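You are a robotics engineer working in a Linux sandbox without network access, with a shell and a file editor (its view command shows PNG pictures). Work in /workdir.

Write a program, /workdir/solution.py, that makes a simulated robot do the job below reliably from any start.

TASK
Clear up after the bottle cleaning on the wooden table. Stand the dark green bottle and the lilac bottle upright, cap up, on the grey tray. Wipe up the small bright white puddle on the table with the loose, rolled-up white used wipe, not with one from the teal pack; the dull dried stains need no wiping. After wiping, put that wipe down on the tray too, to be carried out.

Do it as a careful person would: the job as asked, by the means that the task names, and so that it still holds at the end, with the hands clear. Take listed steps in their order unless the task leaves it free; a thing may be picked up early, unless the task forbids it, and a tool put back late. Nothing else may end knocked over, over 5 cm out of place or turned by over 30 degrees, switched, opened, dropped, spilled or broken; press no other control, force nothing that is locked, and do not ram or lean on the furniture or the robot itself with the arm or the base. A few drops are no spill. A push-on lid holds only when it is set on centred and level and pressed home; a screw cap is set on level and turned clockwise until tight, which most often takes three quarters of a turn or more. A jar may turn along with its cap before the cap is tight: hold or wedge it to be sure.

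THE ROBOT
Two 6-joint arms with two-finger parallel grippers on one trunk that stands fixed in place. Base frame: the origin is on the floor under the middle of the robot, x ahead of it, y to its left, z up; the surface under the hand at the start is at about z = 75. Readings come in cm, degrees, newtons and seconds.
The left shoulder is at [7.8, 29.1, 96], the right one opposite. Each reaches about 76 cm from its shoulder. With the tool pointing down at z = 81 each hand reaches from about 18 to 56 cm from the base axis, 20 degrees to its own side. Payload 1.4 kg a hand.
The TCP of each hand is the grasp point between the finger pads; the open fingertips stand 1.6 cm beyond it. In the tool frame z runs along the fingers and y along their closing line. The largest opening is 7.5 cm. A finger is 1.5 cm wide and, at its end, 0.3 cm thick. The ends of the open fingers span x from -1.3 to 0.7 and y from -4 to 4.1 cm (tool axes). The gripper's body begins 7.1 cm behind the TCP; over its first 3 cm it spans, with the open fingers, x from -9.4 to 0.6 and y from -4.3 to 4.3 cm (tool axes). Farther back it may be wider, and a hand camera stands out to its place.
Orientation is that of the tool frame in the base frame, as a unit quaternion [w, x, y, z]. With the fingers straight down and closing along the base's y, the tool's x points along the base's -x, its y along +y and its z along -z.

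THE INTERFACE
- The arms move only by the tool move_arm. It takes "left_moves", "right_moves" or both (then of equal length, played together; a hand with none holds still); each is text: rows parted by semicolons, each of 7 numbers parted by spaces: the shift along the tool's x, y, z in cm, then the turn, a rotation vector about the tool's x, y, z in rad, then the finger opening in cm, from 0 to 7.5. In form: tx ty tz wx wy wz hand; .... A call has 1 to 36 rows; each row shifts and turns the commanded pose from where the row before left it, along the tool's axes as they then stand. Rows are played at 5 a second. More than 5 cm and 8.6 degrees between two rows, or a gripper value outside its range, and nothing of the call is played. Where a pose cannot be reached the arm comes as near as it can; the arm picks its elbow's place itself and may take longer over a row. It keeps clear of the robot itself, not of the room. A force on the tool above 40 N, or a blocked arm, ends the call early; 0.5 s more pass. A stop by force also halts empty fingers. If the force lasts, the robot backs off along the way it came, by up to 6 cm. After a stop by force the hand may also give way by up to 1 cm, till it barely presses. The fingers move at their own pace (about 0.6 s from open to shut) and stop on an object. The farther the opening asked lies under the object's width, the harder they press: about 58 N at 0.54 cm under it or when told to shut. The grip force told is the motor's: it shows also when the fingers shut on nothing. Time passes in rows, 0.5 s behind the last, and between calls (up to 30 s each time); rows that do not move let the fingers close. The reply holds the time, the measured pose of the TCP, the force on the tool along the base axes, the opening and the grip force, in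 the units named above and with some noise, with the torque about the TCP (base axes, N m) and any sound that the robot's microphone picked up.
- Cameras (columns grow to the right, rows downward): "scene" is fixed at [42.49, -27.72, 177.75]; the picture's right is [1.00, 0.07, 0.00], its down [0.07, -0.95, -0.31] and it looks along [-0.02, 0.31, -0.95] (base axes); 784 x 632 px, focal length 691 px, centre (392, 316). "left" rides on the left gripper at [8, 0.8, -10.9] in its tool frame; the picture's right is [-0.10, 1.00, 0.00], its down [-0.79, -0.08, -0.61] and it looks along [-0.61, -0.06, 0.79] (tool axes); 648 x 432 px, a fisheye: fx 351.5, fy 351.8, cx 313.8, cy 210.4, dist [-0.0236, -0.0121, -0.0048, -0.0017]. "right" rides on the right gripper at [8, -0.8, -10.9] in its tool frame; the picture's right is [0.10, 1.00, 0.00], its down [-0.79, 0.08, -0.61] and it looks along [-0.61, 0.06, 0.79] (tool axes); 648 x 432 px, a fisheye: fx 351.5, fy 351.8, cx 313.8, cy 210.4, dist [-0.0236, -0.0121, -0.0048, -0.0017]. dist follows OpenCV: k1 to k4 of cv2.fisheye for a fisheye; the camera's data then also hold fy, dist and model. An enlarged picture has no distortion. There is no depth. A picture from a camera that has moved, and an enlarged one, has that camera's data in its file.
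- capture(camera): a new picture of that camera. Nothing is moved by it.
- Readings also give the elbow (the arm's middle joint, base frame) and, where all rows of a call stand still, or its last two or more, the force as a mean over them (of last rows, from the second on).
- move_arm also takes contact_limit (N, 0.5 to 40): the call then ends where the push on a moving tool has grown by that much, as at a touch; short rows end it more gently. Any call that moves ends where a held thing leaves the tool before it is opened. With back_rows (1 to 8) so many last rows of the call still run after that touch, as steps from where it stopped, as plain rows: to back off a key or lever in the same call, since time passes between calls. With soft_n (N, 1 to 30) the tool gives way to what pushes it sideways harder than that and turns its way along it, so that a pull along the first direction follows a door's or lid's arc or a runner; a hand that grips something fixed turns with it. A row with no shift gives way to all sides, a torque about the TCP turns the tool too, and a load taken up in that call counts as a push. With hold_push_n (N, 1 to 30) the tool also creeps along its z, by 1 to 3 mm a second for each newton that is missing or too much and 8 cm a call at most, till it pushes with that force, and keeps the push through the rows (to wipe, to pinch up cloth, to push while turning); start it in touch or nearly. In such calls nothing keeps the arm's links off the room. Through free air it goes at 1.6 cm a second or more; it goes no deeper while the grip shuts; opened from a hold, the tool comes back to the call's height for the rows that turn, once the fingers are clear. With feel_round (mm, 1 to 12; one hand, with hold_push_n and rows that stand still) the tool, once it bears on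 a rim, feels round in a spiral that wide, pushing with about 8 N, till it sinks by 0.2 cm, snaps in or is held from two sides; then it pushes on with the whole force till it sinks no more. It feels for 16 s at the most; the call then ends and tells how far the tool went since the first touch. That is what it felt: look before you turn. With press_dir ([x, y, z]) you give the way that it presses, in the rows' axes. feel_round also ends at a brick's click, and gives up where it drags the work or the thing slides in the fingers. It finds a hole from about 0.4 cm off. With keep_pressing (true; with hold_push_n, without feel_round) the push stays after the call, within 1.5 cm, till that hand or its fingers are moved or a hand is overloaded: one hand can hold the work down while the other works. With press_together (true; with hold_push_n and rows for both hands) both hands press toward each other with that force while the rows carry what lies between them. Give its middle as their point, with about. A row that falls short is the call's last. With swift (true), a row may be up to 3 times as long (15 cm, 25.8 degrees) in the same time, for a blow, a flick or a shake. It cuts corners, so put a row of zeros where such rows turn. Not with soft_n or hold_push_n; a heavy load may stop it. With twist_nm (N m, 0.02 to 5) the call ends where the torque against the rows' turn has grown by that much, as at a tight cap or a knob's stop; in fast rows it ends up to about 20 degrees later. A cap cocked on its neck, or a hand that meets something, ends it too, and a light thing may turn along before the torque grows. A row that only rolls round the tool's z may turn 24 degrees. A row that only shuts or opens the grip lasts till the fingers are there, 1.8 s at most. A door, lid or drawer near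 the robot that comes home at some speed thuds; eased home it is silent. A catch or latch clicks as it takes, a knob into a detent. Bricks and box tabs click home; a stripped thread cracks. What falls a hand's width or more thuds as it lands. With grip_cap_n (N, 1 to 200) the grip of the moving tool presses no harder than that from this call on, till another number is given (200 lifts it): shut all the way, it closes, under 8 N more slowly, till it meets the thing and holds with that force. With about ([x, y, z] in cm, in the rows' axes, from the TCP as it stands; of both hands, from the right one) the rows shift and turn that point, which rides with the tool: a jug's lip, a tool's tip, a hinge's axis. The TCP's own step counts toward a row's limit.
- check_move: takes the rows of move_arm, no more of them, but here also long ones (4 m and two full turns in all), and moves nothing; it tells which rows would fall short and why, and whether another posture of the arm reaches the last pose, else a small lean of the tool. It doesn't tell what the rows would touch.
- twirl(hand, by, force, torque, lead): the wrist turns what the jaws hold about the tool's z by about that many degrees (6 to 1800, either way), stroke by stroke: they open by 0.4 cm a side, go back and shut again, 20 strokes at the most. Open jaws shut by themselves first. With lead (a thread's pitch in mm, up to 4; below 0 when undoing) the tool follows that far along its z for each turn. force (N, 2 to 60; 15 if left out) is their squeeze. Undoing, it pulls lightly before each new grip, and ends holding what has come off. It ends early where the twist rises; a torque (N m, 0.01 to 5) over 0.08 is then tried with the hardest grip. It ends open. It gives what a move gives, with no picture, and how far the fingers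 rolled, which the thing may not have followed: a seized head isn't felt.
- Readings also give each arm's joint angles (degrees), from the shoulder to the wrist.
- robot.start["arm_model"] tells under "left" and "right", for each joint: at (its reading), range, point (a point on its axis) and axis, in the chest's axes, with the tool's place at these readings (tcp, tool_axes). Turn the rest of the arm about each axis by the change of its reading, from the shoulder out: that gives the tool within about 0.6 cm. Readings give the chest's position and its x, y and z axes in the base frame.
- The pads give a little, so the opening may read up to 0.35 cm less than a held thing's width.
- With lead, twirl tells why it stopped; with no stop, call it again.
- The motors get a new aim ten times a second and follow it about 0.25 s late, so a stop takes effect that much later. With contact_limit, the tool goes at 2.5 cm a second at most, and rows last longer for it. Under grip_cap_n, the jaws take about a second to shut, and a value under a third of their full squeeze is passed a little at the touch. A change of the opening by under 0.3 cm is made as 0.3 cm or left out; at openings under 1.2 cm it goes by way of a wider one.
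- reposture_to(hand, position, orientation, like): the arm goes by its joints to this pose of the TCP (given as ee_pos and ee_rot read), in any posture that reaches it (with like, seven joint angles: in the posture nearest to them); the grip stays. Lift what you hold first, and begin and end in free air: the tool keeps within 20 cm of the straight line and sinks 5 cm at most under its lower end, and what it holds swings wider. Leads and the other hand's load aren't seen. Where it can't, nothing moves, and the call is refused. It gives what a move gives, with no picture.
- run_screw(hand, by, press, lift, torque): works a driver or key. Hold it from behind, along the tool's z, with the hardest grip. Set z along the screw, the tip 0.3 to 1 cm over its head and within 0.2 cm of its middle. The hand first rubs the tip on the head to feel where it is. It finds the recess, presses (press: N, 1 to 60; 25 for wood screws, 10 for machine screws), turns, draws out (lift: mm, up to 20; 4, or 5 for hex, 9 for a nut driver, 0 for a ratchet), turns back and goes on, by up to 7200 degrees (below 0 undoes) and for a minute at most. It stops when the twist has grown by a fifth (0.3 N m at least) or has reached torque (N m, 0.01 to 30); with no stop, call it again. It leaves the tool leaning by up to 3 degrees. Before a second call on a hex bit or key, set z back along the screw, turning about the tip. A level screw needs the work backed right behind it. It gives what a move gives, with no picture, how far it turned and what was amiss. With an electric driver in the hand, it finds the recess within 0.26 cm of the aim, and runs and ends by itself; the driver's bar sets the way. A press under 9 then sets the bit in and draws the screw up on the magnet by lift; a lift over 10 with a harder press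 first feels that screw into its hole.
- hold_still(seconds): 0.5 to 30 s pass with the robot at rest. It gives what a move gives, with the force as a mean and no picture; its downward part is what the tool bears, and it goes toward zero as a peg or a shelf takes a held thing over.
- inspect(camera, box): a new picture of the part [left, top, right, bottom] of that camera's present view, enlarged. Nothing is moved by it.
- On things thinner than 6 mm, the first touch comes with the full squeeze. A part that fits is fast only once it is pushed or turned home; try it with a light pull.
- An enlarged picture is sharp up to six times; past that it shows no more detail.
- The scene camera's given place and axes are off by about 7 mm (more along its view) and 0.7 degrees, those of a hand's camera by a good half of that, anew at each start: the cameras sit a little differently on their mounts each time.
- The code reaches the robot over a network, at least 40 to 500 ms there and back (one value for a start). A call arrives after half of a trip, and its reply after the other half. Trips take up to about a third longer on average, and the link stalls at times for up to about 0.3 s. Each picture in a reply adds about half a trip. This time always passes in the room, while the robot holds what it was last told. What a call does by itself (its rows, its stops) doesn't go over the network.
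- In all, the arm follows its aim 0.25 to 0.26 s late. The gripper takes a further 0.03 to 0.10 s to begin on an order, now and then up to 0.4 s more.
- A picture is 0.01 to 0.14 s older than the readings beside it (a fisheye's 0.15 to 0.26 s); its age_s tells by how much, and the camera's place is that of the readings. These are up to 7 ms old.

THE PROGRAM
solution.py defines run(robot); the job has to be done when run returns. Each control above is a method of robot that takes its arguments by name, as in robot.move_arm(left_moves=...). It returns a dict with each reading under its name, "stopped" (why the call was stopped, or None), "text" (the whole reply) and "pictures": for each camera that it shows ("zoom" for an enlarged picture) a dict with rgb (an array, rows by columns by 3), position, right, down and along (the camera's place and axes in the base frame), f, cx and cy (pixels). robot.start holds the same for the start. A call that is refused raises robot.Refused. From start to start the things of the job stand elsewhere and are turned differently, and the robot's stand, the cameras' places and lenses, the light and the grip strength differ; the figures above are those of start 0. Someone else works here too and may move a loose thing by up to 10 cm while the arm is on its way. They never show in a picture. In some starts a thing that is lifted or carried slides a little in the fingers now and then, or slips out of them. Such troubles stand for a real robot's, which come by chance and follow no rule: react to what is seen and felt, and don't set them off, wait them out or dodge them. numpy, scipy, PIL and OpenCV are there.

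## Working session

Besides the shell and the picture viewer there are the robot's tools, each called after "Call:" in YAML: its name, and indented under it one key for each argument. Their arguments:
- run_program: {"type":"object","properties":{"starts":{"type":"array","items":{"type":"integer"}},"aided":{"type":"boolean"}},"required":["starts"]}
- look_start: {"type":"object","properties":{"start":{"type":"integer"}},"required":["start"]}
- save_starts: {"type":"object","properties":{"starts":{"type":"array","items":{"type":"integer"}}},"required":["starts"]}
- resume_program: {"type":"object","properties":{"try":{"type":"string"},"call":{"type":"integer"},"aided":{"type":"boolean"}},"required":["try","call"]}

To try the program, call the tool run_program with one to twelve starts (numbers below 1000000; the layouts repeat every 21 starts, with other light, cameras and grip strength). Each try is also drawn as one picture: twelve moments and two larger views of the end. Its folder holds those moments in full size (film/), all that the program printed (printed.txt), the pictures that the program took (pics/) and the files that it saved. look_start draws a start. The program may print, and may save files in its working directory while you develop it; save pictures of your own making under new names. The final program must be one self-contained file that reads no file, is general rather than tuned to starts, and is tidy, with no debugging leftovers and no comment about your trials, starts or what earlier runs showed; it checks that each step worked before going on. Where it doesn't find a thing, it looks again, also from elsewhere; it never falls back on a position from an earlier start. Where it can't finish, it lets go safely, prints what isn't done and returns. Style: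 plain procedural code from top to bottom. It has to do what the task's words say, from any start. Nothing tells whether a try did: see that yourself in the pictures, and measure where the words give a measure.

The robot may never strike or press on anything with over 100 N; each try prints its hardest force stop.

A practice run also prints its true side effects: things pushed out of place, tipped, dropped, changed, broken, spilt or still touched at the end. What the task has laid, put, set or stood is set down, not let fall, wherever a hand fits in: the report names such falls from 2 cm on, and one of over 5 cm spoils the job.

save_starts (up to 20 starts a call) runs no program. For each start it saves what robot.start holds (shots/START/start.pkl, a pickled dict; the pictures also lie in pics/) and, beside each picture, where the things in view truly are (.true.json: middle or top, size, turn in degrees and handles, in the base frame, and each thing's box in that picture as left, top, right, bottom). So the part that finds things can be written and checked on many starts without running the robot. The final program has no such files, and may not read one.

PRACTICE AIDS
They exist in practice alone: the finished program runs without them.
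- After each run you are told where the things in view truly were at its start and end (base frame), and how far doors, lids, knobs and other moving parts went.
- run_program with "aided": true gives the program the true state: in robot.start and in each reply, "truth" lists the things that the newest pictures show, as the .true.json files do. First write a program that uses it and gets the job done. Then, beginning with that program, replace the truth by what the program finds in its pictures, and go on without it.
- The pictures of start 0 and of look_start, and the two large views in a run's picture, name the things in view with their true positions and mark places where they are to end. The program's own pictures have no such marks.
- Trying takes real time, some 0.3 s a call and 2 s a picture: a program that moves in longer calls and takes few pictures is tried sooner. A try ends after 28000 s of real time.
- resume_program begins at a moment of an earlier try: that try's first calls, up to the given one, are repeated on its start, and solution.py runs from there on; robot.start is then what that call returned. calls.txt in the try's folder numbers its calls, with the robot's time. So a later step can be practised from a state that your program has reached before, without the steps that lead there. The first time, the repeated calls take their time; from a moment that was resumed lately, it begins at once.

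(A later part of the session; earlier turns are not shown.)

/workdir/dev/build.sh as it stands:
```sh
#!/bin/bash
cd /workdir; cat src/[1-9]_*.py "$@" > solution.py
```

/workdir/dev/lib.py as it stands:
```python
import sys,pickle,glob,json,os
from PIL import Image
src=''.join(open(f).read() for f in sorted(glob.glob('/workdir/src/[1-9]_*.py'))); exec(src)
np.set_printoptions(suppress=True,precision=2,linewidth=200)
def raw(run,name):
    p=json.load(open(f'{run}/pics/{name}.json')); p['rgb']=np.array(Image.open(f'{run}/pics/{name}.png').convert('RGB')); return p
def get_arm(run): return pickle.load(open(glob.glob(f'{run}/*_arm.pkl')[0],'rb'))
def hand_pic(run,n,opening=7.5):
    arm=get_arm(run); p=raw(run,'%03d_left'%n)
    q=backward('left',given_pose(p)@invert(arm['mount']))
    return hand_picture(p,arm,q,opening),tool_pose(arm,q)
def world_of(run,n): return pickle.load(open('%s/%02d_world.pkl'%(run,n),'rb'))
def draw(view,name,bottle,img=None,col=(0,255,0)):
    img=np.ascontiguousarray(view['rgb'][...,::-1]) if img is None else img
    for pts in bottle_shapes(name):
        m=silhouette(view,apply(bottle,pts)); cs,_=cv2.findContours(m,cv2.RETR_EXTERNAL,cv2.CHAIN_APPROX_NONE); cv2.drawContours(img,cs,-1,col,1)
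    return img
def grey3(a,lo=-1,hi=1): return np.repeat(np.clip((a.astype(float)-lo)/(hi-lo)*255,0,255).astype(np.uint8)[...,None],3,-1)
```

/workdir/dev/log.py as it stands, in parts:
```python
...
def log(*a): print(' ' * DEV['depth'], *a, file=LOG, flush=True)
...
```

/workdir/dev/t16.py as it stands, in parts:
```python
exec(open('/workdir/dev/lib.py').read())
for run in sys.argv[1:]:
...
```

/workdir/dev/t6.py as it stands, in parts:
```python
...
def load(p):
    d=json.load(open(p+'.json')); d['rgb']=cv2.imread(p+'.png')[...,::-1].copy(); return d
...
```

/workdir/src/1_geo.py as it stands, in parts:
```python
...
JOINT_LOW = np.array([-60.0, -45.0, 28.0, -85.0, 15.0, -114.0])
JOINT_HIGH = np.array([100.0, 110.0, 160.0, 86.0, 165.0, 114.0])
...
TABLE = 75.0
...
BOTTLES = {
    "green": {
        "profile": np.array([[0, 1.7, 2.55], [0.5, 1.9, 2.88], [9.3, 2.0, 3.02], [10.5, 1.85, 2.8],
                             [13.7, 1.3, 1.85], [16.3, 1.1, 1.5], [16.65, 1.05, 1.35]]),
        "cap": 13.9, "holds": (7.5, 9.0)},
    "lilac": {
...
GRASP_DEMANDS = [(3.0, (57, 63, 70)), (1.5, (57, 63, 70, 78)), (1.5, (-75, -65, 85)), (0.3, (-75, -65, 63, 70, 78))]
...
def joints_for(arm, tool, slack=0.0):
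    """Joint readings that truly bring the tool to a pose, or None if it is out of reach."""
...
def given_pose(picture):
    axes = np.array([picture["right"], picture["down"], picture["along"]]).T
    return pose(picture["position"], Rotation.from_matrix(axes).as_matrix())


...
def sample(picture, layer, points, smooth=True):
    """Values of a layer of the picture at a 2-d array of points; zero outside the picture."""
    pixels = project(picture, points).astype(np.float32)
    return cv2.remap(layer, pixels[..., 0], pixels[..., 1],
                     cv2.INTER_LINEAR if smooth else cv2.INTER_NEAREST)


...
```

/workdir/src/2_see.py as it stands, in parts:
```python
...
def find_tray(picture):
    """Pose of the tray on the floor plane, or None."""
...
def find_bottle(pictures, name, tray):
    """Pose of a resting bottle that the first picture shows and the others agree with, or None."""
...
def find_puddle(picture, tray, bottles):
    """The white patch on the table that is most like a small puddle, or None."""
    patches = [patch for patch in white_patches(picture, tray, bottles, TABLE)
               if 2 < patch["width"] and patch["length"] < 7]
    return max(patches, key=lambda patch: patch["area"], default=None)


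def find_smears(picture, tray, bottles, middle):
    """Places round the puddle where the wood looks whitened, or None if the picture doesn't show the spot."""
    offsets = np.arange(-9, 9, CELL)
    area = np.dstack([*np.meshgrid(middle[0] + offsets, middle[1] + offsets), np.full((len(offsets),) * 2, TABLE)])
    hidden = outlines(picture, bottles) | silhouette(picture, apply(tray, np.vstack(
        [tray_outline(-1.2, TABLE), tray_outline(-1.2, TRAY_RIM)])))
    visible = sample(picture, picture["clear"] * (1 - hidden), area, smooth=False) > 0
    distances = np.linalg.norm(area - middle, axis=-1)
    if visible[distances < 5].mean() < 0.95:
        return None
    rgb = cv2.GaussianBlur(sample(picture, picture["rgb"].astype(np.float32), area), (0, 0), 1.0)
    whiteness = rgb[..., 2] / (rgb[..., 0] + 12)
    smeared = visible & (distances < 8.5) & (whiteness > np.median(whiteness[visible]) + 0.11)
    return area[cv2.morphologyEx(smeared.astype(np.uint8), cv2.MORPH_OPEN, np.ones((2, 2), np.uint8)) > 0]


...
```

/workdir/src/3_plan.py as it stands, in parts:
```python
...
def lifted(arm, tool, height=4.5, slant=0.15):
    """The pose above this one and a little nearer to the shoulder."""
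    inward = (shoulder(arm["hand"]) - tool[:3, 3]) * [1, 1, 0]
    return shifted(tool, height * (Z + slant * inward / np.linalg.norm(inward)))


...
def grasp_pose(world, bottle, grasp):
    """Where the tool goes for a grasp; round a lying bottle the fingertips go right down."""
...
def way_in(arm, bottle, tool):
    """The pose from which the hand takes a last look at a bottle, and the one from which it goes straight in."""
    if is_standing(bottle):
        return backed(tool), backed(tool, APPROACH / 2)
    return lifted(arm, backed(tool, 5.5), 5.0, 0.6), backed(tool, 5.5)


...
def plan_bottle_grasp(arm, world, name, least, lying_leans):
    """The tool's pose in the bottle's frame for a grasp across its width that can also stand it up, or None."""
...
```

```bash
cd /workdir && dev/build.sh && python3 dev/t8.py $(seq 0 39) | grep -c NONE; python3 dev/t8.py $(seq 0 39) | grep NONE | cut -c1-160; dev/build.sh dev/log.py && python3 -m pyflakes solution.py 2>/dev/null | head
```

```text
19
 0  | green L76 [-0.7 -0.4] -0 | lilac S [-0.7 -0.9] -1 | wipe [31.  19.3] 10.0x2.6 | pud NONE 1.5s
 1  | green L76 [-0.5  0.2] -0 | lilac S [-0.5  0.2] 6 | wipe NONE | pud [34.5 15.3] 4.8x3.9 d-7 1.1s
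 2  | green L76 [-0.5  0.8] -0 | lilac S [-0.6  0.8] 1 | wipe NONE | pud [34.4 10.8] 4.7x3.8 d-14 1.1s
 3  | green L76 [-0.2  0.1] 0 | lilac S [-0.4  0.1] -2 | wipe NONE | pud [34.8 20. ] 4.7x3.8 d-9 1.1s
 7  | green L77 [-0.2  0.2] 1 lilac NONE | wipe NONE | pud [34.9  9.9] 4.8x3.8 d-9 1.1s
 8  | green L76 [-0.1  0. ] 0 lilac NONE | wipe NONE | pud [35.   9.9] 4.7x3.7 d-14 0.8s
10  | green L75 [0.6 1. ] -1 | lilac S [0.8 0.9] 0 | wipe NONE | pud [35.8 11.2] 4.7x3.7 d-14 1.2s
14  | green L76 [-0.8  0.4] -0 | lilac S [-0.9  0.3] 1 | wipe NONE | pud [34.3 20.3] 4.7x3.7 d-9 1.1s
15  | green L76 [-1.6  0.9] -0 | lilac S [-1.6  0.8] 1 | wipe NONE | pud [33.6 15.9] 4.7x3.8 d-12 1.4s
16  | green L121 [1.9 0.2] 1 lilac NONE | wipe [24.1 22.5] 10.1x2.5 | pud [38.8 29.3] 5.5x3.4 d-19 1.1s
17  | green L76 [-0.   0.4] -0 | lilac S [-0.1  0.2] -1 | wipe NONE | pud [35.2 15.3] 4.8x3.8 d-9 1.3s
20  | green L75 [-1.   0.7] -1 | lilac S [-0.9  1. ] 1 | wipe NONE | pud [33.9 11. ] 4.7x3.8 d-13 1.0s
22  | green L75 [ 0.3 -0.6] -1 | lilac S [ 0.5 -0.7] 1 | wipe NONE | pud [35.6 14.6] 4.7x3.8 d-7 1.3s
25  | green L74 [-2.5  0.5] -2 lilac NONE | wipe NONE | pud [33.1 10.5] 4.7x3.7 d-14 1.0s
27  | green L75 [-1.9 -0.4] -1 | lilac S [-1.9 -0.5] -4 | wipe NONE | pud [33.2  9.6] 4.8x3.8 d-14 1.3s
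29  | green L76 [0.7 0.8] -0 lilac NONE | wipe [32.7 20.9] 9.9x2.4 | pud [36.2 10.9] 4.6x3.7 d-13 0.7s
30  | green L75 [-1.  0.] -1 lilac NONE | wipe [30.8 20.2] 10.1x2.6 | pud [48.3 13.5] 5.4x3.4 d-18 1.0s
31  | green L76 [-1.4  1.3] -0 | lilac S [-1.3  1.3] 3 | wipe NONE | pud [33.7 11.4] 4.6x3.8 d-14 1.3s
34  | green L75 [0.3 1.1] -1 | lilac S [0.4 0.7] 1 | wipe NONE | pud [35.7 11.2] 4.6x3.7 d-8 1.3s
```

Call:
run_program:
  starts: [1,4,5,6,8,9,10,11]
  aided: true

```text
start 1: the program ran to its end; ended at 387 s after 191 calls; force stops 0; side effects: none; picture: runs/014_start1/film.png
truly, at the start (base frame, cm): dark green bottle middle [57.3, 19.1, 77.0], turned 166.0 degrees; tray top [42.3, -8.3, 75.4], turned 177.0 degrees; lilac bottle middle [41.8, 27.7, 82.3], turned 165.0 degrees; used wet wipe middle [32.0, 25.2, 75.9], its own corners [[27.1, 26.9, 76.6], [28.8, 25.8, 76.5], [29.5, 27.0, 75.1], [27.2, 28.1, 75.4]], 11% lying open; lilac bottle's flip lid middle [41.8, 27.7, 89.9], turned to -0.0 degrees (shut 0.0, open 150.0); bottle tray middle [42.3, -8.3, 76.1], turned 177.0 degrees; dark green bottle's flip lid middle [59.4, 27.1, 77.0], turned to -0.0 degrees (shut 0.0, open 150.0); dark red bottle's flip lid middle [68.6, 42.5, 91.2], turned to -0.0 degrees (shut 0.0, open 150.0)
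truly, at the end (base frame, cm): dark green bottle middle [53.8, -14.8, 83.4], turned 60.0 degrees; tray top [42.3, -8.3, 75.4], turned 177.0 degrees; lilac bottle middle [39.4, -11.5, 82.7], turned 150.0 degrees; used wet wipe middle [42.0, -1.9, 76.3], its own corners [[37.0, -3.1, 77.0], [39.0, -3.3, 76.7], [40.5, -5.8, 75.4], [37.9, -3.2, 75.5]], 17% lying open; lilac bottle's flip lid middle [39.4, -11.5, 90.3], turned to -0.0 degrees (shut 0.0, open 150.0); small trash bin middle [53.0, -45.0, 83.1], turned -60.0 degrees; dark green bottle's flip lid middle [53.8, -14.9, 91.6], turned to -0.0 degrees (shut 0.0, open 150.0)
truly, parts that move: lilac bottle's flip lid turns from 0 (shut) to 150 (open) degrees: -0 at the start, -0 to -0 on the way, -0 at the end; dark green bottle's flip lid turns from 0 (shut) to 150 (open) degrees: -0 at the start, -0 to -0 on the way, -0 at the end; dark red bottle's flip lid turns from 0 (shut) to 150 (open) degrees: -0 at the start, -0 to -0 on the way, -0 at the end; white bottle's flip lid turns from 0 (shut) to 150 (open) degrees: -0 at the start, -0 to -0 on the way, -0 at the end; beige bottle's flip lid turns from 0 (shut) to 150 (open) degrees: -0 at the start, -0 to -0 on the way, -0 at the end
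The job is done.

start 4: the program ran to its end; ended at 348 s after 209 calls; force stops 0; side effects: none; picture: runs/014_start4/film.png
truly, at the start (base frame, cm): dark green bottle middle [57.3, 14.1, 77.0], turned 166.0 degrees; tray top [40.0, -20.0, 75.4], turned 0.0 degrees; lilac bottle middle [45.7, 12.6, 82.3], turned -87.0 degrees; used wet wipe middle [32.0, 20.2, 75.9], its own corners [[27.1, 21.9, 76.6], [28.8, 20.8, 76.5], [29.5, 22.0, 75.1], [27.2, 23.1, 75.4]], 11% lying open; bottle tray middle [40.0, -20.0, 76.1], turned 0.0 degrees; lilac bottle's flip lid middle [45.7, 12.6, 89.9], turned to -0.0 degrees (shut 0.0, open 150.0)
truly, at the end (base frame, cm): dark green bottle middle [49.2, -23.6, 83.4], turned 63.0 degrees; tray top [40.0, -20.0, 75.4], turned 0.0 degrees; lilac bottle middle [31.8, -26.3, 82.7], turned -159.0 degrees; used wet wipe middle [33.3, -12.5, 76.1], its own corners [[28.4, -14.0, 76.3], [30.2, -13.5, 75.8], [31.6, -16.3, 75.4], [28.8, -15.3, 75.8]], 21% lying open; lilac bottle's flip lid middle [31.8, -26.3, 90.3], turned to -0.0 degrees (shut 0.0, open 150.0); dark green bottle's flip lid middle [49.2, -23.7, 91.6], turned to -0.0 degrees (shut 0.0, open 150.0); small trash bin middle [53.0, -50.0, 83.1], turned -60.0 degrees; bottle tray middle [40.0, -20.0, 76.1], turned 0.0 degrees
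truly, parts that move: lilac bottle's flip lid turns from 0 (shut) to 150 (open) degrees: -0 at the start, -0 to -0 on the way, -0 at the end; dark green bottle's flip lid turns from 0 (shut) to 150 (open) degrees: -0 at the start, -0 to -0 on the way, -0 at the end; dark red bottle's flip lid turns from 0 (shut) to 150 (open) degrees: -0 at the start, -0 to -0 on the way, -0 at the end; white bottle's flip lid turns from 0 (shut) to 150 (open) degrees: -0 at the start, -0 to -0 on the way, -0 at the end; beige bottle's flip lid turns from 0 (shut) to 150 (open) degrees: -0 at the start, -0 to -0 on the way, -0 at the end
The job is done.

start 5: the program ran to its end; ended at 429 s after 226 calls; force stops 0; side effects: none; picture: runs/014_start5/film.png
truly, at the start (base frame, cm): dark green bottle middle [57.3, 9.1, 77.0], turned 166.0 degrees; tray top [40.0, -25.0, 75.4], turned 0.0 degrees; lilac bottle middle [40.9, 20.8, 82.3], turned -20.0 degrees; used wet wipe middle [32.0, 15.2, 75.9], its own corners [[27.1, 16.9, 76.6], [28.8, 15.8, 76.5], [29.5, 17.0, 75.1], [27.2, 18.1, 75.4]], 11% lying open; lilac bottle's flip lid middle [40.9, 20.8, 89.9], turned to -0.0 degrees (shut 0.0, open 150.0); bottle tray middle [40.0, -25.0, 76.1], turned 0.0 degrees
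truly, at the end (base frame, cm): dark green bottle middle [43.0, -30.8, 83.4], turned 49.0 degrees; tray top [40.0, -25.0, 75.4], turned 0.0 degrees; lilac bottle middle [40.0, -19.2, 82.7], turned -154.0 degrees; used wet wipe middle [32.8, -18.3, 76.4], its own corners [[37.7, -17.4, 76.4], [35.7, -17.0, 76.4], [34.3, -14.6, 75.4], [37.9, -16.8, 75.4]], 16% lying open; dark green bottle's flip lid middle [43.0, -30.8, 91.6], turned to -0.0 degrees (shut 0.0, open 150.0); lilac bottle's flip lid middle [40.0, -19.2, 90.3], turned to -0.0 degrees (shut 0.0, open 150.0); bottle tray middle [40.0, -25.0, 76.1], turned 0.0 degrees; small trash bin middle [53.0, -55.0, 83.1], turned -60.0 degrees
truly, parts that move: lilac bottle's flip lid turns from 0 (shut) to 150 (open) degrees: -0 at the start, -0 to -0 on the way, -0 at the end; dark red bottle's flip lid turns from 0 (shut) to 150 (open) degrees: -0 at the start, -0 to -0 on the way, -0 at the end; dark green bottle's flip lid turns from 0 (shut) to 150 (open) degrees: -0 at the start, -0 to -0 on the way, -0 at the end; white bottle's flip lid turns from 0 (shut) to 150 (open) degrees: -0 at the start, -0 to -0 on the way, -0 at the end
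Trouble: a move is out of reach
The job is done.

start 6: the program ran to its end; ended at 335 s after 207 calls; force stops 0; side effects: none; picture: runs/014_start6/film.png
truly, at the start (base frame, cm): dark green bottle middle [57.3, 14.1, 77.0], turned 166.0 degrees; tray top [40.0, -20.0, 75.4], turned 0.0 degrees; lilac bottle middle [39.2, 34.5, 82.3], turned -55.0 degrees; used wet wipe middle [32.0, 20.2, 75.9], its own corners [[27.1, 21.9, 76.6], [28.8, 20.8, 76.5], [29.5, 22.0, 75.1], [27.2, 23.1, 75.4]], 11% lying open; lilac bottle's flip lid middle [39.2, 34.5, 89.9], turned to -0.0 degrees (shut 0.0, open 150.0); bottle tray middle [40.0, -20.0, 76.1], turned 0.0 degrees; dark green bottle's flip lid middle [59.4, 22.1, 77.0], turned to -0.0 degrees (shut 0.0, open 150.0); dark red bottle's flip lid middle [68.6, 37.5, 91.2], turned to -0.0 degrees (shut 0.0, open 150.0); dark red bottle middle [68.6, 37.5, 83.0], turned -14.0 degrees
truly, at the end (base frame, cm): dark green bottle middle [48.3, -22.9, 83.4], turned 60.0 degrees; tray top [40.0, -20.0, 75.4], turned 0.0 degrees; lilac bottle middle [31.6, -25.9, 82.7], turned -158.0 degrees; used wet wipe middle [32.9, -14.5, 76.3], its own corners [[27.5, -15.3, 76.7], [29.5, -15.6, 76.7], [31.3, -16.7, 75.5], [28.9, -17.6, 75.6]], 16% lying open; lilac bottle's flip lid middle [31.6, -25.9, 90.3], turned to -0.0 degrees (shut 0.0, open 150.0); dark green bottle's flip lid middle [48.3, -22.9, 91.6], turned to -0.0 degrees (shut 0.0, open 150.0); small trash bin middle [53.0, -50.0, 83.1], turned -60.0 degrees; bottle tray middle [40.0, -20.0, 76.1], turned 0.0 degrees
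truly, parts that move: lilac bottle's flip lid turns from 0 (shut) to 150 (open) degrees: -0 at the start, -0 to -0 on the way, -0 at the end; dark green bottle's flip lid turns from 0 (shut) to 150 (open) degrees: -0 at the start, -0 to -0 on the way, -0 at the end; dark red bottle's flip lid turns from 0 (shut) to 150 (open) degrees: -0 at the start, -0 to -0 on the way, -0 at the end; white bottle's flip lid turns from 0 (shut) to 150 (open) degrees: -0 at the start, -0 to -0 on the way, -0 at the end; beige bottle's flip lid turns from 0 (shut) to 150 (open) degrees: -0 at the start, -0 to -0 on the way, -0 at the end
Trouble: a move is out of reach
The job is done.

start 8: the program ran to its end; ended at 303 s after 193 calls; force stops 0; side effects: none; picture: runs/014_start8/film.png
truly, at the start (base frame, cm): dark green bottle middle [57.3, 14.1, 77.0], turned 166.0 degrees; tray top [40.0, -20.0, 75.4], turned 0.0 degrees; lilac bottle middle [39.5, 32.6, 82.3], turned 66.0 degrees; used wet wipe middle [32.0, 20.2, 75.9], its own corners [[27.1, 21.9, 76.6], [28.8, 20.8, 76.5], [29.5, 22.0, 75.1], [27.2, 23.1, 75.4]], 11% lying open; lilac bottle's flip lid middle [39.5, 32.6, 89.9], turned to -0.0 degrees (shut 0.0, open 150.0); bottle tray middle [40.0, -20.0, 76.1], turned 0.0 degrees; dark green bottle's flip lid middle [59.4, 22.1, 77.0], turned to -0.0 degrees (shut 0.0, open 150.0); dark red bottle's flip lid middle [68.6, 37.5, 91.2], turned to -0.0 degrees (shut 0.0, open 150.0); dark red bottle middle [68.6, 37.5, 83.0], turned -14.0 degrees
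truly, at the end (base frame, cm): dark green bottle middle [45.8, -23.5, 83.4], turned 59.0 degrees; tray top [40.0, -20.0, 75.4], turned 0.0 degrees; lilac bottle middle [31.8, -26.0, 82.7], turned 12.0 degrees; used wet wipe middle [34.5, -16.5, 76.5], its own corners [[29.6, -17.3, 76.2], [31.5, -17.3, 77.1], [32.5, -19.8, 75.4], [29.4, -17.9, 75.4]], 13% lying open; lilac bottle's flip lid middle [31.8, -26.0, 90.3], turned to -0.0 degrees (shut 0.0, open 150.0); dark green bottle's flip lid middle [45.9, -23.5, 91.6], turned to -0.0 degrees (shut 0.0, open 150.0); small trash bin middle [53.0, -50.0, 83.1], turned -60.0 degrees; bottle tray middle [40.0, -20.0, 76.1], turned 0.0 degrees
truly, parts that move: lilac bottle's flip lid turns from 0 (shut) to 150 (open) degrees: -0 at the start, -0 to -0 on the way, -0 at the end; dark green bottle's flip lid turns from 0 (shut) to 150 (open) degrees: -0 at the start, -0 to -0 on the way, -0 at the end; dark red bottle's flip lid turns from 0 (shut) to 150 (open) degrees: -0 at the start, -0 to -0 on the way, -0 at the end; white bottle's flip lid turns from 0 (shut) to 150 (open) degrees: -0 at the start, -0 to -0 on the way, -0 at the end
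The job is done.

start 9: the program ran to its end; ended at 399 s after 216 calls; force stops 0; side effects: none; picture: runs/014_start9/film.png
truly, at the start (base frame, cm): dark green bottle middle [57.3, 14.1, 77.0], turned 166.0 degrees; tray top [51.5, -20.9, 75.4], turned 179.0 degrees; lilac bottle middle [47.0, 15.0, 82.3], turned 150.0 degrees; used wet wipe middle [32.0, 20.2, 75.9], its own corners [[27.1, 21.9, 76.6], [28.8, 20.8, 76.5], [29.5, 22.0, 75.1], [27.2, 23.1, 75.4]], 11% lying open; lilac bottle's flip lid middle [47.0, 15.0, 89.9], turned to -0.0 degrees (shut 0.0, open 150.0); bottle tray middle [51.5, -20.9, 76.1], turned 179.0 degrees; dark green bottle's flip lid middle [59.4, 22.1, 77.0], turned to -0.0 degrees (shut 0.0, open 150.0); dark red bottle's flip lid middle [68.6, 37.5, 91.2], turned to -0.0 degrees (shut 0.0, open 150.0)
truly, at the end (base frame, cm): dark green bottle middle [40.1, -30.0, 83.4], turned 14.0 degrees; tray top [51.5, -20.9, 75.4], turned 179.0 degrees; lilac bottle middle [52.1, -16.3, 82.7], turned 47.0 degrees; used wet wipe middle [41.2, -13.8, 76.2], its own corners [[46.5, -13.1, 76.3], [44.7, -13.2, 75.7], [42.7, -10.7, 75.4], [45.4, -11.7, 75.4]], 19% lying open; dark green bottle's flip lid middle [40.2, -30.0, 91.6], turned to -0.0 degrees (shut 0.0, open 150.0); small trash bin middle [53.0, -50.0, 83.1], turned -60.0 degrees; lilac bottle's flip lid middle [52.1, -16.3, 90.3], turned to -0.0 degrees (shut 0.0, open 150.0)
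truly, parts that move: lilac bottle's flip lid turns from 0 (shut) to 150 (open) degrees: -0 at the start, -0 to -0 on the way, -0 at the end; dark green bottle's flip lid turns from 0 (shut) to 150 (open) degrees: -0 at the start, -0 to -0 on the way, -0 at the end; dark red bottle's flip lid turns from 0 (shut) to 150 (open) degrees: -0 at the start, -0 to -0 on the way, -0 at the end; white bottle's flip lid turns from 0 (shut) to 150 (open) degrees: -0 at the start, -0 to -0 on the way, -0 at the end; beige bottle's flip lid turns from 0 (shut) to 150 (open) degrees: -0 at the start, -0 to -0 on the way, -0 at the end
The job is done.

start 10: the program ran to its end; ended at 383 s after 212 calls; force stops 0; side effects: none; picture: runs/014_start10/film.png
truly, at the start (base frame, cm): dark green bottle middle [57.3, 14.1, 77.0], turned 166.0 degrees; tray top [40.0, -20.0, 75.4], turned 0.0 degrees; lilac bottle middle [46.4, 33.6, 82.3], turned -160.0 degrees; used wet wipe middle [32.0, 20.2, 75.9], its own corners [[27.1, 21.9, 76.6], [28.8, 20.8, 76.5], [29.5, 22.0, 75.1], [27.2, 23.1, 75.4]], 11% lying open; lilac bottle's flip lid middle [46.4, 33.6, 89.9], turned to -0.0 degrees (shut 0.0, open 150.0); bottle tray middle [40.0, -20.0, 76.1], turned 0.0 degrees; dark green bottle's flip lid middle [59.4, 22.1, 77.0], turned to -0.0 degrees (shut 0.0, open 150.0); dark red bottle's flip lid middle [68.6, 37.5, 91.2], turned to -0.0 degrees (shut 0.0, open 150.0); dark red bottle middle [68.6, 37.5, 83.0], turned -14.0 degrees
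truly, at the end (base frame, cm): dark green bottle middle [32.1, -26.1, 83.4], turned 31.0 degrees; tray top [40.0, -20.0, 75.4], turned 0.0 degrees; lilac bottle middle [43.5, -15.0, 82.7], turned -153.0 degrees; used wet wipe middle [33.3, -13.1, 76.2], its own corners [[37.6, -10.4, 76.4], [35.6, -11.0, 76.4], [34.6, -9.4, 75.4], [37.2, -9.8, 75.4]], 17% lying open; dark green bottle's flip lid middle [32.2, -26.1, 91.6], turned to -0.0 degrees (shut 0.0, open 150.0); lilac bottle's flip lid middle [43.5, -15.0, 90.3], turned to -0.0 degrees (shut 0.0, open 150.0); small trash bin middle [53.0, -50.0, 83.1], turned -60.0 degrees; bottle tray middle [40.0, -20.0, 76.1], turned 0.0 degrees
truly, parts that move: lilac bottle's flip lid turns from 0 (shut) to 150 (open) degrees: -0 at the start, -0 to -0 on the way, -0 at the end; dark green bottle's flip lid turns from 0 (shut) to 150 (open) degrees: -0 at the start, -0 to -0 on the way, -0 at the end; dark red bottle's flip lid turns from 0 (shut) to 150 (open) degrees: -0 at the start, -0 to -0 on the way, -0 at the end; white bottle's flip lid turns from 0 (shut) to 150 (open) degrees: -0 at the start, -0 to -0 on the way, -0 at the end
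The job is done.

start 11: the program ran to its end; ended at 327 s after 202 calls; force stops 0; side effects: none; picture: runs/014_start11/film.png
truly, at the start (base frame, cm): dark green bottle middle [57.3, 9.1, 77.0], turned 166.0 degrees; tray top [46.3, -21.5, 75.4], turned 6.0 degrees; lilac bottle middle [43.0, 30.7, 82.3], turned -33.0 degrees; used wet wipe middle [32.0, 15.2, 75.9], its own corners [[27.1, 16.9, 76.6], [28.8, 15.8, 76.5], [29.5, 17.0, 75.1], [27.2, 18.1, 75.4]], 11% lying open; lilac bottle's flip lid middle [43.0, 30.7, 89.9], turned to -0.0 degrees (shut 0.0, open 150.0); bottle tray middle [46.3, -21.5, 76.1], turned 6.0 degrees; dark green bottle's flip lid middle [59.4, 17.1, 77.0], turned to -0.0 degrees (shut 0.0, open 150.0); dark red bottle's flip lid middle [68.6, 32.5, 91.2], turned to -0.0 degrees (shut 0.0, open 150.0); dark red bottle middle [68.6, 32.5, 83.0], turned -14.0 degrees
truly, at the end (base frame, cm): dark green bottle middle [54.8, -18.0, 83.4], turned 89.0 degrees; tray top [46.3, -21.5, 75.4], turned 6.0 degrees; lilac bottle middle [39.7, -29.2, 82.7], turned -142.0 degrees; used wet wipe middle [38.7, -17.6, 76.2], its own corners [[43.8, -17.1, 76.8], [41.9, -16.8, 76.1], [40.4, -13.4, 75.8], [42.9, -15.1, 75.8]], 20% lying open; lilac bottle's flip lid middle [39.7, -29.2, 90.3], turned to -0.0 degrees (shut 0.0, open 150.0); small trash bin middle [53.0, -55.0, 83.1], turned -60.0 degrees; dark green bottle's flip lid middle [54.8, -18.0, 91.6], turned to -0.0 degrees (shut 0.0, open 150.0); bottle tray middle [46.3, -21.5, 76.1], turned 6.0 degrees
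truly, parts that move: lilac bottle's flip lid turns from 0 (shut) to 150 (open) degrees: -0 at the start, -0 to -0 on the way, -0 at the end; dark green bottle's flip lid turns from 0 (shut) to 150 (open) degrees: -0 at the start, -0 to -0 on the way, -0 at the end; dark red bottle's flip lid turns from 0 (shut) to 150 (open) degrees: -0 at the start, -0 to -0 on the way, -0 at the end; white bottle's flip lid turns from 0 (shut) to 150 (open) degrees: -0 at the start, -0 to -0 on the way, -0 at the end; beige bottle's flip lid turns from 0 (shut) to 150 (open) degrees: -0 at the start, -0 to -0 on the way, -0 at the end
The job is done.
```

```bash
cd /workdir
cat > dev/sum.py <<'EOF'
# summary of a batch: troubles + before/after crop round the puddle from the first and last parked scene picture
exec(open('/workdir/dev/lib.py').read())
tiles=[]
for run in sorted(glob.glob('/workdir/runs/%s_start*'%sys.argv[1]),key=lambda r:int(r.split('start')[-1])):
    fs=sorted(glob.glob(run+'/pics/*_scene.png'))
    first,last=[dict(p,pose=given_pose(p),clear=np.ones(p['rgb'].shape[:2],np.uint8)) for p in (raw(run,os.path.basename(f)[:-4]) for f in (fs[1],fs[-1]))]
    tray=find_tray(first); b={n:find_bottle([first],n,tray) for n in BOTTLES}; b={n:v for n,v in b.items() if v is not None}
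    P=find_puddle(first,tray,b); m=P['middle'] if P else np.array([35,12,75.])
    o=np.arange(-12,12,0.1); area=np.dstack([*np.meshgrid(m[0]+o,m[1]-o),np.full((len(o),)*2,TABLE)])
    t=np.vstack([sample(p,p['rgb'],area)[...,::-1] for p in (first,last)][(0 if len(sys.argv)>2 else 1):]).copy(); cv2.putText(t,run.split('start')[-1],(3,16),0,0.5,(255,255,0),1)
    tiles.append(t)
    if os.path.exists(run+'/log.txt'):
        L=open(run+'/log.txt').read().split('\n')
        print(run.split('/')[-1],[l.strip()[3:60] for l in L if '!!' in l],'stops',sum('stopped' in l for l in L),'smears',[l.split()[2] for l in L if 'find_smears' in l])
while len(tiles)%6: tiles.append(0*tiles[0])
cv2.imwrite('/workdir/dev/t.png',np.vstack([np.hstack(tiles[i:i+6]) for i in range(0,len(tiles),6)]))
EOF
python3 dev/sum.py 014; for s in 5 6; do grep -B12 -A12 -m1 '!! ' runs/014_start$s/log.txt | cut -c1-150; done; grep -A6 -m1 'n4 ' runs/014_start6/log.txt | cut -c1-700
```

```text
014_start1 [] stops 0 smears ['[]']
014_start4 [] stops 0 smears ['n=61', '[]']
014_start5 ['pick_bottle a move is out of reach'] stops 1 smears ['n=18', '[]']
014_start6 ['creep a move is out of reach', 'pick_bottle a move is out of reach'] stops 0 smears ['[]']
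014_start8 [] stops 1 smears ['[]']
014_start9 [] stops 0 smears ['n=192', '[]']
014_start10 [] stops 0 smears ['n=81', '[]']
014_start11 [] stops 0 smears ['[]']
  #80 capture {'camera': 'left'}
  = find_bottle green P[ 41.85 -32.66  75.4 ] z[0. 0. 1.] y[0.31 0.95 0.  ] (1.4s)
  = find_bottle lilac P[40.39 19.74 75.  ] z[0. 0. 1.] y[-0.97  0.26  0.  ] (0.3s)
  = find_wipe [30.96 14.24 76.2 ] 10.2x2.6 yaw 159 (0.1s)
  = find_puddle [34.48  4.18 75.  ] 4.8x3.7 yaw -159 (0.2s)
 TRUE [('dark gree', [43.0, -30.8, 83.4], 0), ('lilac bot', [40.9, 20.8, 82.3], 0), ('used wet ', [32.0, 15.2, 75.9], None)]
 = plan_bottle_grasp lilac P[ 0.  0. 11.] z[ 0.57  0.   -0.82] y[0. 1. 0.] (2.1s)
 > pick_bottle lilac
  > travel
   #81 t141 n22 [38.96 13.27 94.61] F [ 6.1 -5.1  1.4] w 7.5 
  #82 t142 n1 [38.75 13.57 94.97] F [ 4.1 -3.4  1.4] w 7.5 
  #84 capture {'camera': 'left'}
  !! pick_bottle a move is out of reach
 > let_go
 > survey
  > travel
   #85 t147 n10 [ 21.82  40.5  103.57] F [ 1.3  0.1 -0.1] w 7.5 
  #86 capture {'camera': 'scene'}
  = find_tray P[ 38.81 -25.87   0.  ] z[0. 0. 1.] y[0. 1. 0.] (0.2s)
  = find_bottle green None (0.0s)
  > travel
   #87 t153 n22 [ 20.91 -18.46 104.55] F [ 0.9 -5.7  3.6] w 7.5 
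  #89 capture {'camera': 'left'}
  = find_bottle green P[ 41.91 -32.55  75.4 ] z[0. 0. 1.] y[-0.29 -0.96  0.  ] (1.1s)
  = find_bottle lilac P[40.38 19.74 75.  ] z[0. 0. 1.] y[-0.97  0.26  0.  ] (0.3s)
  = find_puddle [35.47 10.39 75.  ] 4.4x3.5 yaw -158 (0.0s)
 TRUE [('dark gree', [57.3, 14.1, 77.0], 90), ('lilac bot', [39.2, 34.5, 82.3], 0), ('used wet ', [32.0, 20.2, 75.9], None)]
 = plan_bottle_grasp green P[0. 0. 9.] z[ 0.93 -0.1  -0.34] y[0.1  0.99 0.  ] (0.5s)
 > pick_bottle green
  > travel
   #27 t44 n14 [54.31 17.37 88.1 ] F [-13.    1.5  -2. ] w 7.5 
  #28 t45 n1 [54.56 17.51 87.55] F [-14.2   0.6  -1.3] w 7.5 
  #30 capture {'camera': 'left'}
  #31 t48 n1 [54.89 17.76 87.71] F [-13.5  -0.1  -0.7] w 7.5 
  > creep
   #32 t49 n3 [55.95 17.69 86.02] F [-9.1  0.6  0.3] w 7.5 
   #33 t51 n3 [57.06 17.43 84.28] F [-11.9  -0.2   0.3] w 7.5 
   !! creep a move is out of reach
  !! pick_bottle a move is out of reach
 > let_go
  #34 t52 n5 [56.36 17.57 87.13] F [ 1.7  0.4 -1.6] w 7.5 
 > survey
  > travel
   #35 t56 n14 [ 22.9   41.49 102.92] F [3.1 0.3 3.5] w 7.5 
  #36 capture {'camera': 'scene'}
  = find_tray P[ 39.43 -19.27   0.  ] z[0. 0. 1.] y[0.02 1.   0.  ] (0.2s)
  = find_bottle green P[55.19  6.46 76.99] z[0.27 0.96 0.  ] y[-0.96  0.27  0.  ] (0.3s)
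  = find_bottle lilac P[39.87 34.18 75.  ] z[0. 0. 1.] y[-0.49  0.87  0.  ] (0.3s)
  = find_wipe [32.17 20.3  76.2 ] 10.1x2.4 yaw 158 (0.1s)
  = find_puddle [35.47 10.39 75.  ] 4.4x3.5 yaw -158 (0.1s)
  #19 t30 n4 [42.9  25.07 99.85] F [ 8.9 -0.1  3.3] w 7.5 
  #21 capture {'camera': 'left'}
  #22 t34 n6 [ 30.32   9.07 101.02] F [ 4.9 -3.   1.9] w 7.5 
  #24 capture {'camera': 'left'}
  #25 t39 n10 [ 22.7   41.98 103.17] F [ 2.3 -0.6  1.2] w 7.5 
 CAL 7 base [ 1.33  0.62 -1.8   0.03 -0.52 -0.22] off [ 0.72 -0.39 -0.62  0.84  0.41  0.46] lens [-0.67 -0.17 -0.46  0.38  0.06 -0.62]
 > survey
```

View /workdir/dev/t.png

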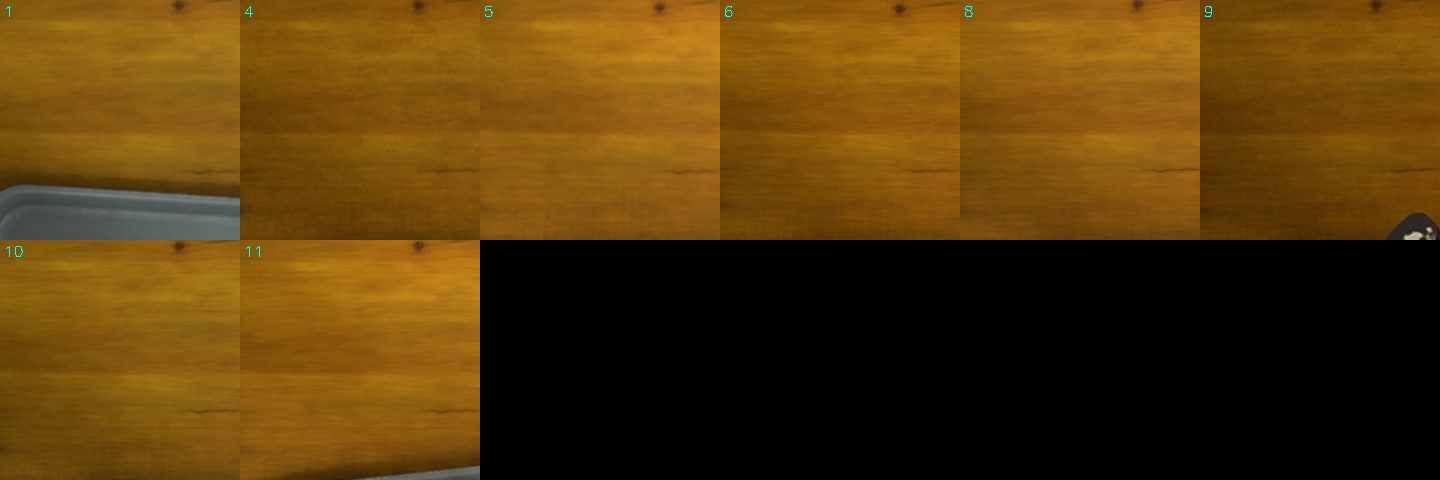

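```bash
cd /workdir && cat > dev/film.py <<'EOF'
exec(open('/workdir/dev/lib.py').read())
tiles=[]
for run in sorted(glob.glob('/workdir/runs/%s_start*'%sys.argv[1]),key=lambda r:int(r.split('start')[-1])):
    fs=sorted(glob.glob(run+'/pics/*_scene.png'))
    first,last=[dict(p,pose=given_pose(p),clear=np.ones(p['rgb'].shape[:2],np.uint8)) for p in (raw(run,os.path.basename(f)[:-4]) for f in (fs[1],fs[-1]))]
    tray=find_tray(first); b={n:find_bottle([first],n,tray) for n in BOTTLES}; b={n:v for n,v in b.items() if v is not None}
    P=find_puddle(first,tray,b); m=P['middle'] if P else np.array([35,12,75.])
    o=np.arange(-12,12,0.1); area=np.dstack([*np.meshgrid(m[0]+o,m[1]-o),np.full((len(o),)*2,TABLE)])
    r=cv2.GaussianBlur(sample(last,last['rgb'].astype(np.float32),area),(0,0),1.5); w=r[...,2]/(r[...,0]+12); w-=np.median(w)
    t=grey3(w,-0.05,0.15).copy(); cv2.circle(t,(120,120),24,(0,0,255),1); cv2.putText(t,run.split('start')[-1],(3,16),0,0.5,(255,255,0),1)
    tiles.append(t)
while len(tiles)%6: tiles.append(0*tiles[0])
cv2.imwrite('/workdir/dev/t.png',np.vstack([np.hstack(tiles[i:i+6]) for i in range(0,len(tiles),6)]))
EOF
python3 dev/film.py 014; grep -A14 -m1 '> touch_down' runs/014_start6/log.txt | cut -c1-900; ls -la --time-style=full-iso runs/014_start*/printed.txt runs/014_start*/01_arm.pkl | awk '{print $7,$9}'
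```

```text
  > touch_down
   #47 t73 n4 [57.81 14.79 77.67] F [ 1.  -1.   1.5] w 7.5 
   clock: 73.1
left_ee_pos: [57.13, 14.63, 78.18]
left_ee_rot: [-0.112, -0.587, 0.789, -0.146]
left_ft_force: [1.0, -1.0, 1.5]
left_mean force: [0.27, 0.27, 2.04]
left_wrist_torque: [0.01, 0.06, -0.01]
left_gripper_width: 7.5
left_finger_force: 0.1
left_joint angles: [5.9, 75.2, 0.0, 35.9, 67.1, 68.8, 79.5]
left_elbow: [33.4, 27.19, 102.79]
right_ee_pos: [22.18, -41.37, 103.8]
right_ee_rot: [0.041, 0.301, 0.953, -0.016]
right_ft_force: [0.1, -0.2, 1.1]
13:31:40.261452881 runs/014_start1/01_arm.pkl
14:36:36.604256761 runs/014_start1/printed.txt
13:31:40.437925107 runs/014_start10/01_arm.pkl
15:00:26.386312230 runs/014_start10/printed.txt
13:31:17.940946678 runs/014_start11/01_arm.pkl
14:31:16.445171235 runs/014_start11/printed.txt
13:31:16.792442365 runs/014_start4/01_arm.pkl
14:56:47.147470108 runs/014_start4/printed.txt
13:31:40.510560159 runs/014_start5/01_arm.pkl
15:05:20.924547810 runs/014_start5/printed.txt
13:31:34.054439121 runs/014_start6/01_arm.pkl
14:31:27.905582672 runs/014_start6/printed.txt
13:31:18.579713123 runs/014_start8/01_arm.pkl
14:26:00.961772554 runs/014_start8/printed.txt
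13:31:26.595504256 runs/014_start9/01_arm.pkl
15:05:39.120250394 runs/014_start9/printed.txt
```

View /workdir/dev/t.png

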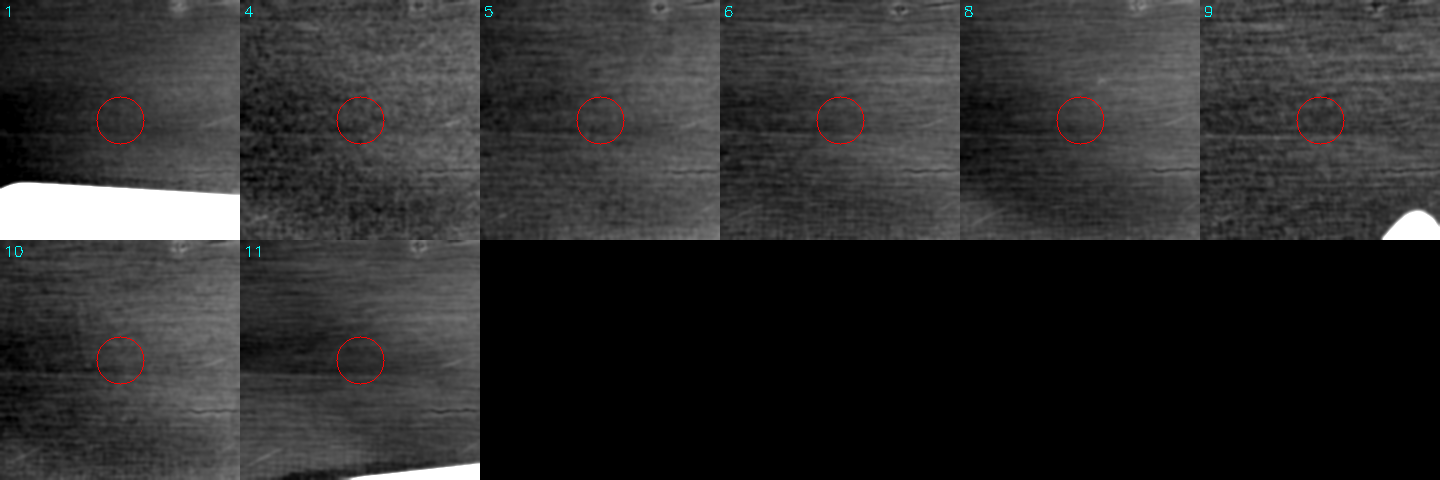

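```bash
cd /workdir && ls -la --time-style=full-iso runs/014_start9/*.pkl | awk '{print substr($7,1,8),$9}'; grep -A75 '> pick_wipe' runs/014_start9/log.txt | cut -c1-130; cat > dev/t17.py <<'EOF'
exec(open('/workdir/dev/lib.py').read())
for run,n,name in (('runs/014_start5',5,'lilac'),('runs/014_start6',2,'green')):
    arm=get_arm(run); arm['tried']=[]; W=world_of(run,n)
    for least,leans in GRASP_DEMANDS:
        g=plan_bottle_grasp(arm,W,name,least,leans)
        if g is not None: break
    b=W['bottles'][name]; t=grasp_pose(W,b,g)
    for T in (*way_in(arm,b,t),t,lifted(arm,t)): print(T[:3,3],joints_for(arm,T,20))
print(JOINT_LOW,JOINT_HIGH)
st=pickle.load(open('shots/0/start.pkl','rb'))
for j in st['arm_model']['left']['joints'] if 'joints' in st['arm_model']['left'] else st['arm_model']['left'].items(): print(j)
EOF
python3 dev/t17.py
```

```text
13:31:26 runs/014_start9/01_arm.pkl
13:31:28 runs/014_start9/02_world.pkl
13:32:17 runs/014_start9/03_held.pkl
13:32:42 runs/014_start9/04_held.pkl
13:33:11 runs/014_start9/05_world.pkl
13:34:08 runs/014_start9/06_held.pkl
13:34:42 runs/014_start9/07_held.pkl
13:35:03 runs/014_start9/08_world.pkl
15:05:36 runs/014_start9/09_world.pkl
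 > pick_wipe
  > travel
   #137 t224 n9 [31.05 21.2  88.47] F [-0.3  0.   1.9] w 7.48 
  #138 t225 n1 [30.66 21.39 88.15] F [0.3 0.5 0.9] w 7.48 
  #140 capture {'camera': 'left'}
  = find_wipe [30.91 21.25 76.2 ] 10.2x2.6 yaw 160 (0.2s)
  #141 t228 n3 [30.66 21.39 88.15] F [ 0.3 -0.5  0.4] w 4.96 
  > creep
   #142 t230 n2 [30.9  21.39 86.29] F [ 0.4 -0.5  1.6] w 4.96 
   #143 t232 n3 [30.65 21.31 83.98] F [-2.8  0.3  0.2] w 4.96 
   #144 t234 n2 [31.13 21.05 82.35] F [-0.4  0.8  2. ] w 4.96 
   #145 t234 n1 [30.97 21.17 82.02] F [ 0.1 -0.6  3.1] w 4.96 
   #146 t236 n3 [30.97 21.28 79.91] F [-1.1  0.1  1.6] w 4.96 
   #147 t238 n3 [30.83 21.33 77.94] F [ 0.5 -0.5  1.8] w 4.96 
  > touch_down
   #148 t239 n4 [30.85 21.39 77.39] F [-0.5  0.   1.9] w 4.96 
   #149 t241 n4 [30.83 21.35 76.97] F [-0.2 -0.5  1.9] w 4.96 
   #150 t243 n4 [30.84 21.34 76.92] F [-0.8 -0.7  4.4] w 4.96 
   #151 t244 n4 [30.84 21.34 76.92] F [-1.2 -0.5  4.9] w 4.96 
   #152 t245 n1 [30.8  21.36 76.93] F [-1.   0.3  3. ] w 4.96 
   #153 t246 n1 [30.75 21.38 76.99] F [-1.2  0.1 -1. ] w 4.96 
   #154 t247 n1 [30.43 21.55 77.1 ] F [ 0.5 -0.7 -2.4] w 4.96 
  #155 t248 n1 [30.42 21.55 77.57] F [ 0.3  0.1 -2.8] w 4.96 
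  #156 t252 n3 [30.48 21.49 77.74] F [ 1.4  0.9 -0.7] w 0.44 
  #157 t253 n5 [29.71 21.69 82.11] F [-0.6  0.  -2.4] w 0.44 
 > rub
  > travel
   #158 t255 n5 [38.36 15.57 82.51] F [-6.4  4.4  0.2] w 0.44 
  #159 t256 n1 [38.19 15.18 81.84] F [-5.   3.5 -0.3] w 0.44 
  #160 t258 n5 [38.8  14.65 77.68] F [-1.9  2.   1.7] w 0.44 
  #161 t266 n36 [34.06 10.85 77.12] F [-3.6  1.2  8.2] w 0.44 
  #162 t268 n4 [38.06 13.96 77.19] F [-7.7  2.3  4.9] w 0.44 
  #163 t269 n3 [39.07 15.18 77.54] F [ 2.1 -2.6 -1.7] w 0.44 
  #164 t270 n1 [39.04 15.05 77.43] F [ 2.  -1.3 -0.7] w 0.44 
  #165 t278 n36 [33.34 10.06 77.09] F [-7.8  1.8  7.3] w 0.44 
  #166 t280 n5 [38.04 13.98 77.16] F [-6.5  0.1  5.6] w 0.44 
  #167 t281 n3 [39.1  15.34 77.71] F [-2.5  1.2 -1.2] w 0.44 
  #168 t282 n1 [39.11 15.16 77.68] F [-7.2  3.4  0.9] w 0.44 
  #169 t290 n36 [33.42 10.14 77.13] F [-4.5  1.   6.6] w 0.44 
  #170 t292 n5 [38.1  13.94 77.16] F [-4.8  0.4  4.4] w 0.44 
  #171 t294 n3 [39.15 15.21 77.62] F [-0.7  0.1  0. ] w 0.44 
  #172 t295 n1 [39.13 15.07 77.36] F [ 6.1 -3.2 -1.3] w 0.44 
  #173 t303 n36 [33.24 10.14 77.07] F [-6.   0.9  7.2] w 0.44 
  #174 t304 n5 [37.87 13.96 77.12] F [-8.   2.3  6.4] w 0.44 
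  #175 t306 n3 [39.03 15.49 77.51] F [-1.   0.3 -0.7] w 0.44 
  #176 t307 n1 [39.13 15.25 77.53] F [ 2.2 -2.  -0.2] w 0.44 
  #177 t309 n5 [38.1  15.69 83.94] F [-0.6  0.2 -2.7] w 0.44 
 > travel
  #178 t313 n17 [ 21.31  41.37 104.46] F [2.9 1.1 2.5] w 0.4 
 #179 capture {'camera': 'scene'}
 = find_smears n=192 (0.0s)
 > rub
  > travel
   #180 t318 n18 [41.63 17.24 82.05] F [-7.5  4.   0.9] w 0.4 
  #181 t319 n1 [41.74 16.96 81.97] F [-4.3  1.7  1. ] w 0.4 
  #182 t321 n5 [42.31 16.75 77.74] F [-3.6  1.5  2.3] w 0.4 
  #183 t329 n36 [37.58 13.35 77.11] F [-5.3 -0.4  6.1] w 0.4 
  #184 t330 n4 [41.57 16.34 77.17] F [-6.2  1.   5.3] w 0.4 
  #185 t331 n2 [42.11 17.22 77.4 ] F [-0.6 -0.8  0. ] w 0.4 
  #186 t332 n1 [42.2  17.08 77.33] F [ 0.9 -1.  -0.2] w 0.4 
  #187 t340 n36 [38.18 12.99 77.1 ] F [-6.5  1.3  5.9] w 0.4 
  #188 t342 n4 [42.22 16.12 77.14] F [-6.2  0.6  5.5] w 0.4 
  #189 t343 n2 [42.47 17.14 77.71] F [-4.4  2.5  0.9] w 0.4 
  #190 t344 n1 [42.52 16.87 77.66] F [-4.4  2.9  0.8] w 0.4 
  #191 t346 n5 [41.09 17.61 83.61] F [ 1.4 -0.5 -2.8] w 0.4 
 > travel
  #192 t350 n17 [ 21.37  41.33 104.12] F [3.5 2.5 2.7] w 0.4 
 #193 capture {'camera': 'scene'}
 = find_smears [] (0.0s)
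 > lay_wipe
  > travel
   #194 t358 n33 [ 41.28 -11.76  83.  ] F [-4.7  5.9  0.1] w 0.4 
  #195 t360 n1 [ 41.15 -12.51  82.91] F [ 2.7 -5.3 -0.3] w 0.4 
  #196 t361 n1 [ 40.81 -12.18  82.04] F [-3.6  5.9  0.1] w 0.4 
  #197 capture {'camera': 'scene'}
  = find_tray None (0.2s)
[38.76 13.65 95.01] [ 33.25  26.63  79.27  85.01 119.64 111.72]
[39.58 16.69 90.51] [ 28.57  24.93  91.91  71.11 120.62 106.27]
[40.39 19.74 86.  ] [ 23.68  25.63 101.49  57.6  121.37 100.46]
[39.75 19.93 90.5 ] [ 23.84  21.17  97.11  66.54 121.35 100.65]
[54.64 17.76 87.64] [ 2.96 57.52 47.65 74.27 68.89 76.3 ]
[57.55 17.02 82.64] [ 3.54 72.11 30.74 76.37 68.9  76.93]
[57.56 15.07 77.5 ] [ 5.68 74.1  38.46 65.85 68.95 79.21]
[56.92 15.25 82.  ] [ 5.55 68.64 39.05 70.76 68.95 79.07]
[ -60.  -45.   28.  -85.   15. -114.] [100. 110. 160.  86. 165. 114.]
('at', [26.47, 7.96, 0.0, 92.53, 79.42, 89.67, 26.57])
('range', [[-148.0, 173.0], [-88.0, 118.0], [0.0, 0.0], [2.0, 175.0], [-88.0, 88.0], [2.0, 178.0], [-118.0, 118.0]])
('point', [[6.0, 30.0, -4.09], [7.79, 29.11, 0.0], [7.79, 29.11, 0.0], [11.06, 27.48, 26.15], [33.6, 16.25, 27.58], [37.15, 14.49, 20.19], [33.61, 16.23, 16.66]])
('axis', [[0.0, 0.0, -1.0], [0.4458, 0.8951, 0.0], [0.0, 0.0, 0.0], [0.4458, 0.8951, 0.0], [0.4458, 0.8951, 0.0], [0.8951, -0.4458, 0.0016], [0.0012, 0.0059, 1.0]])
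('slides', [False, False, False, False, False, False, False])
('tcp', [29.19, 16.14, 3.56])
('tool_axes', [[-1.0, -0.0016, 0.0012], [-0.0016, 1.0, -0.0059], [-0.0012, -0.0059, -1.0]])
```

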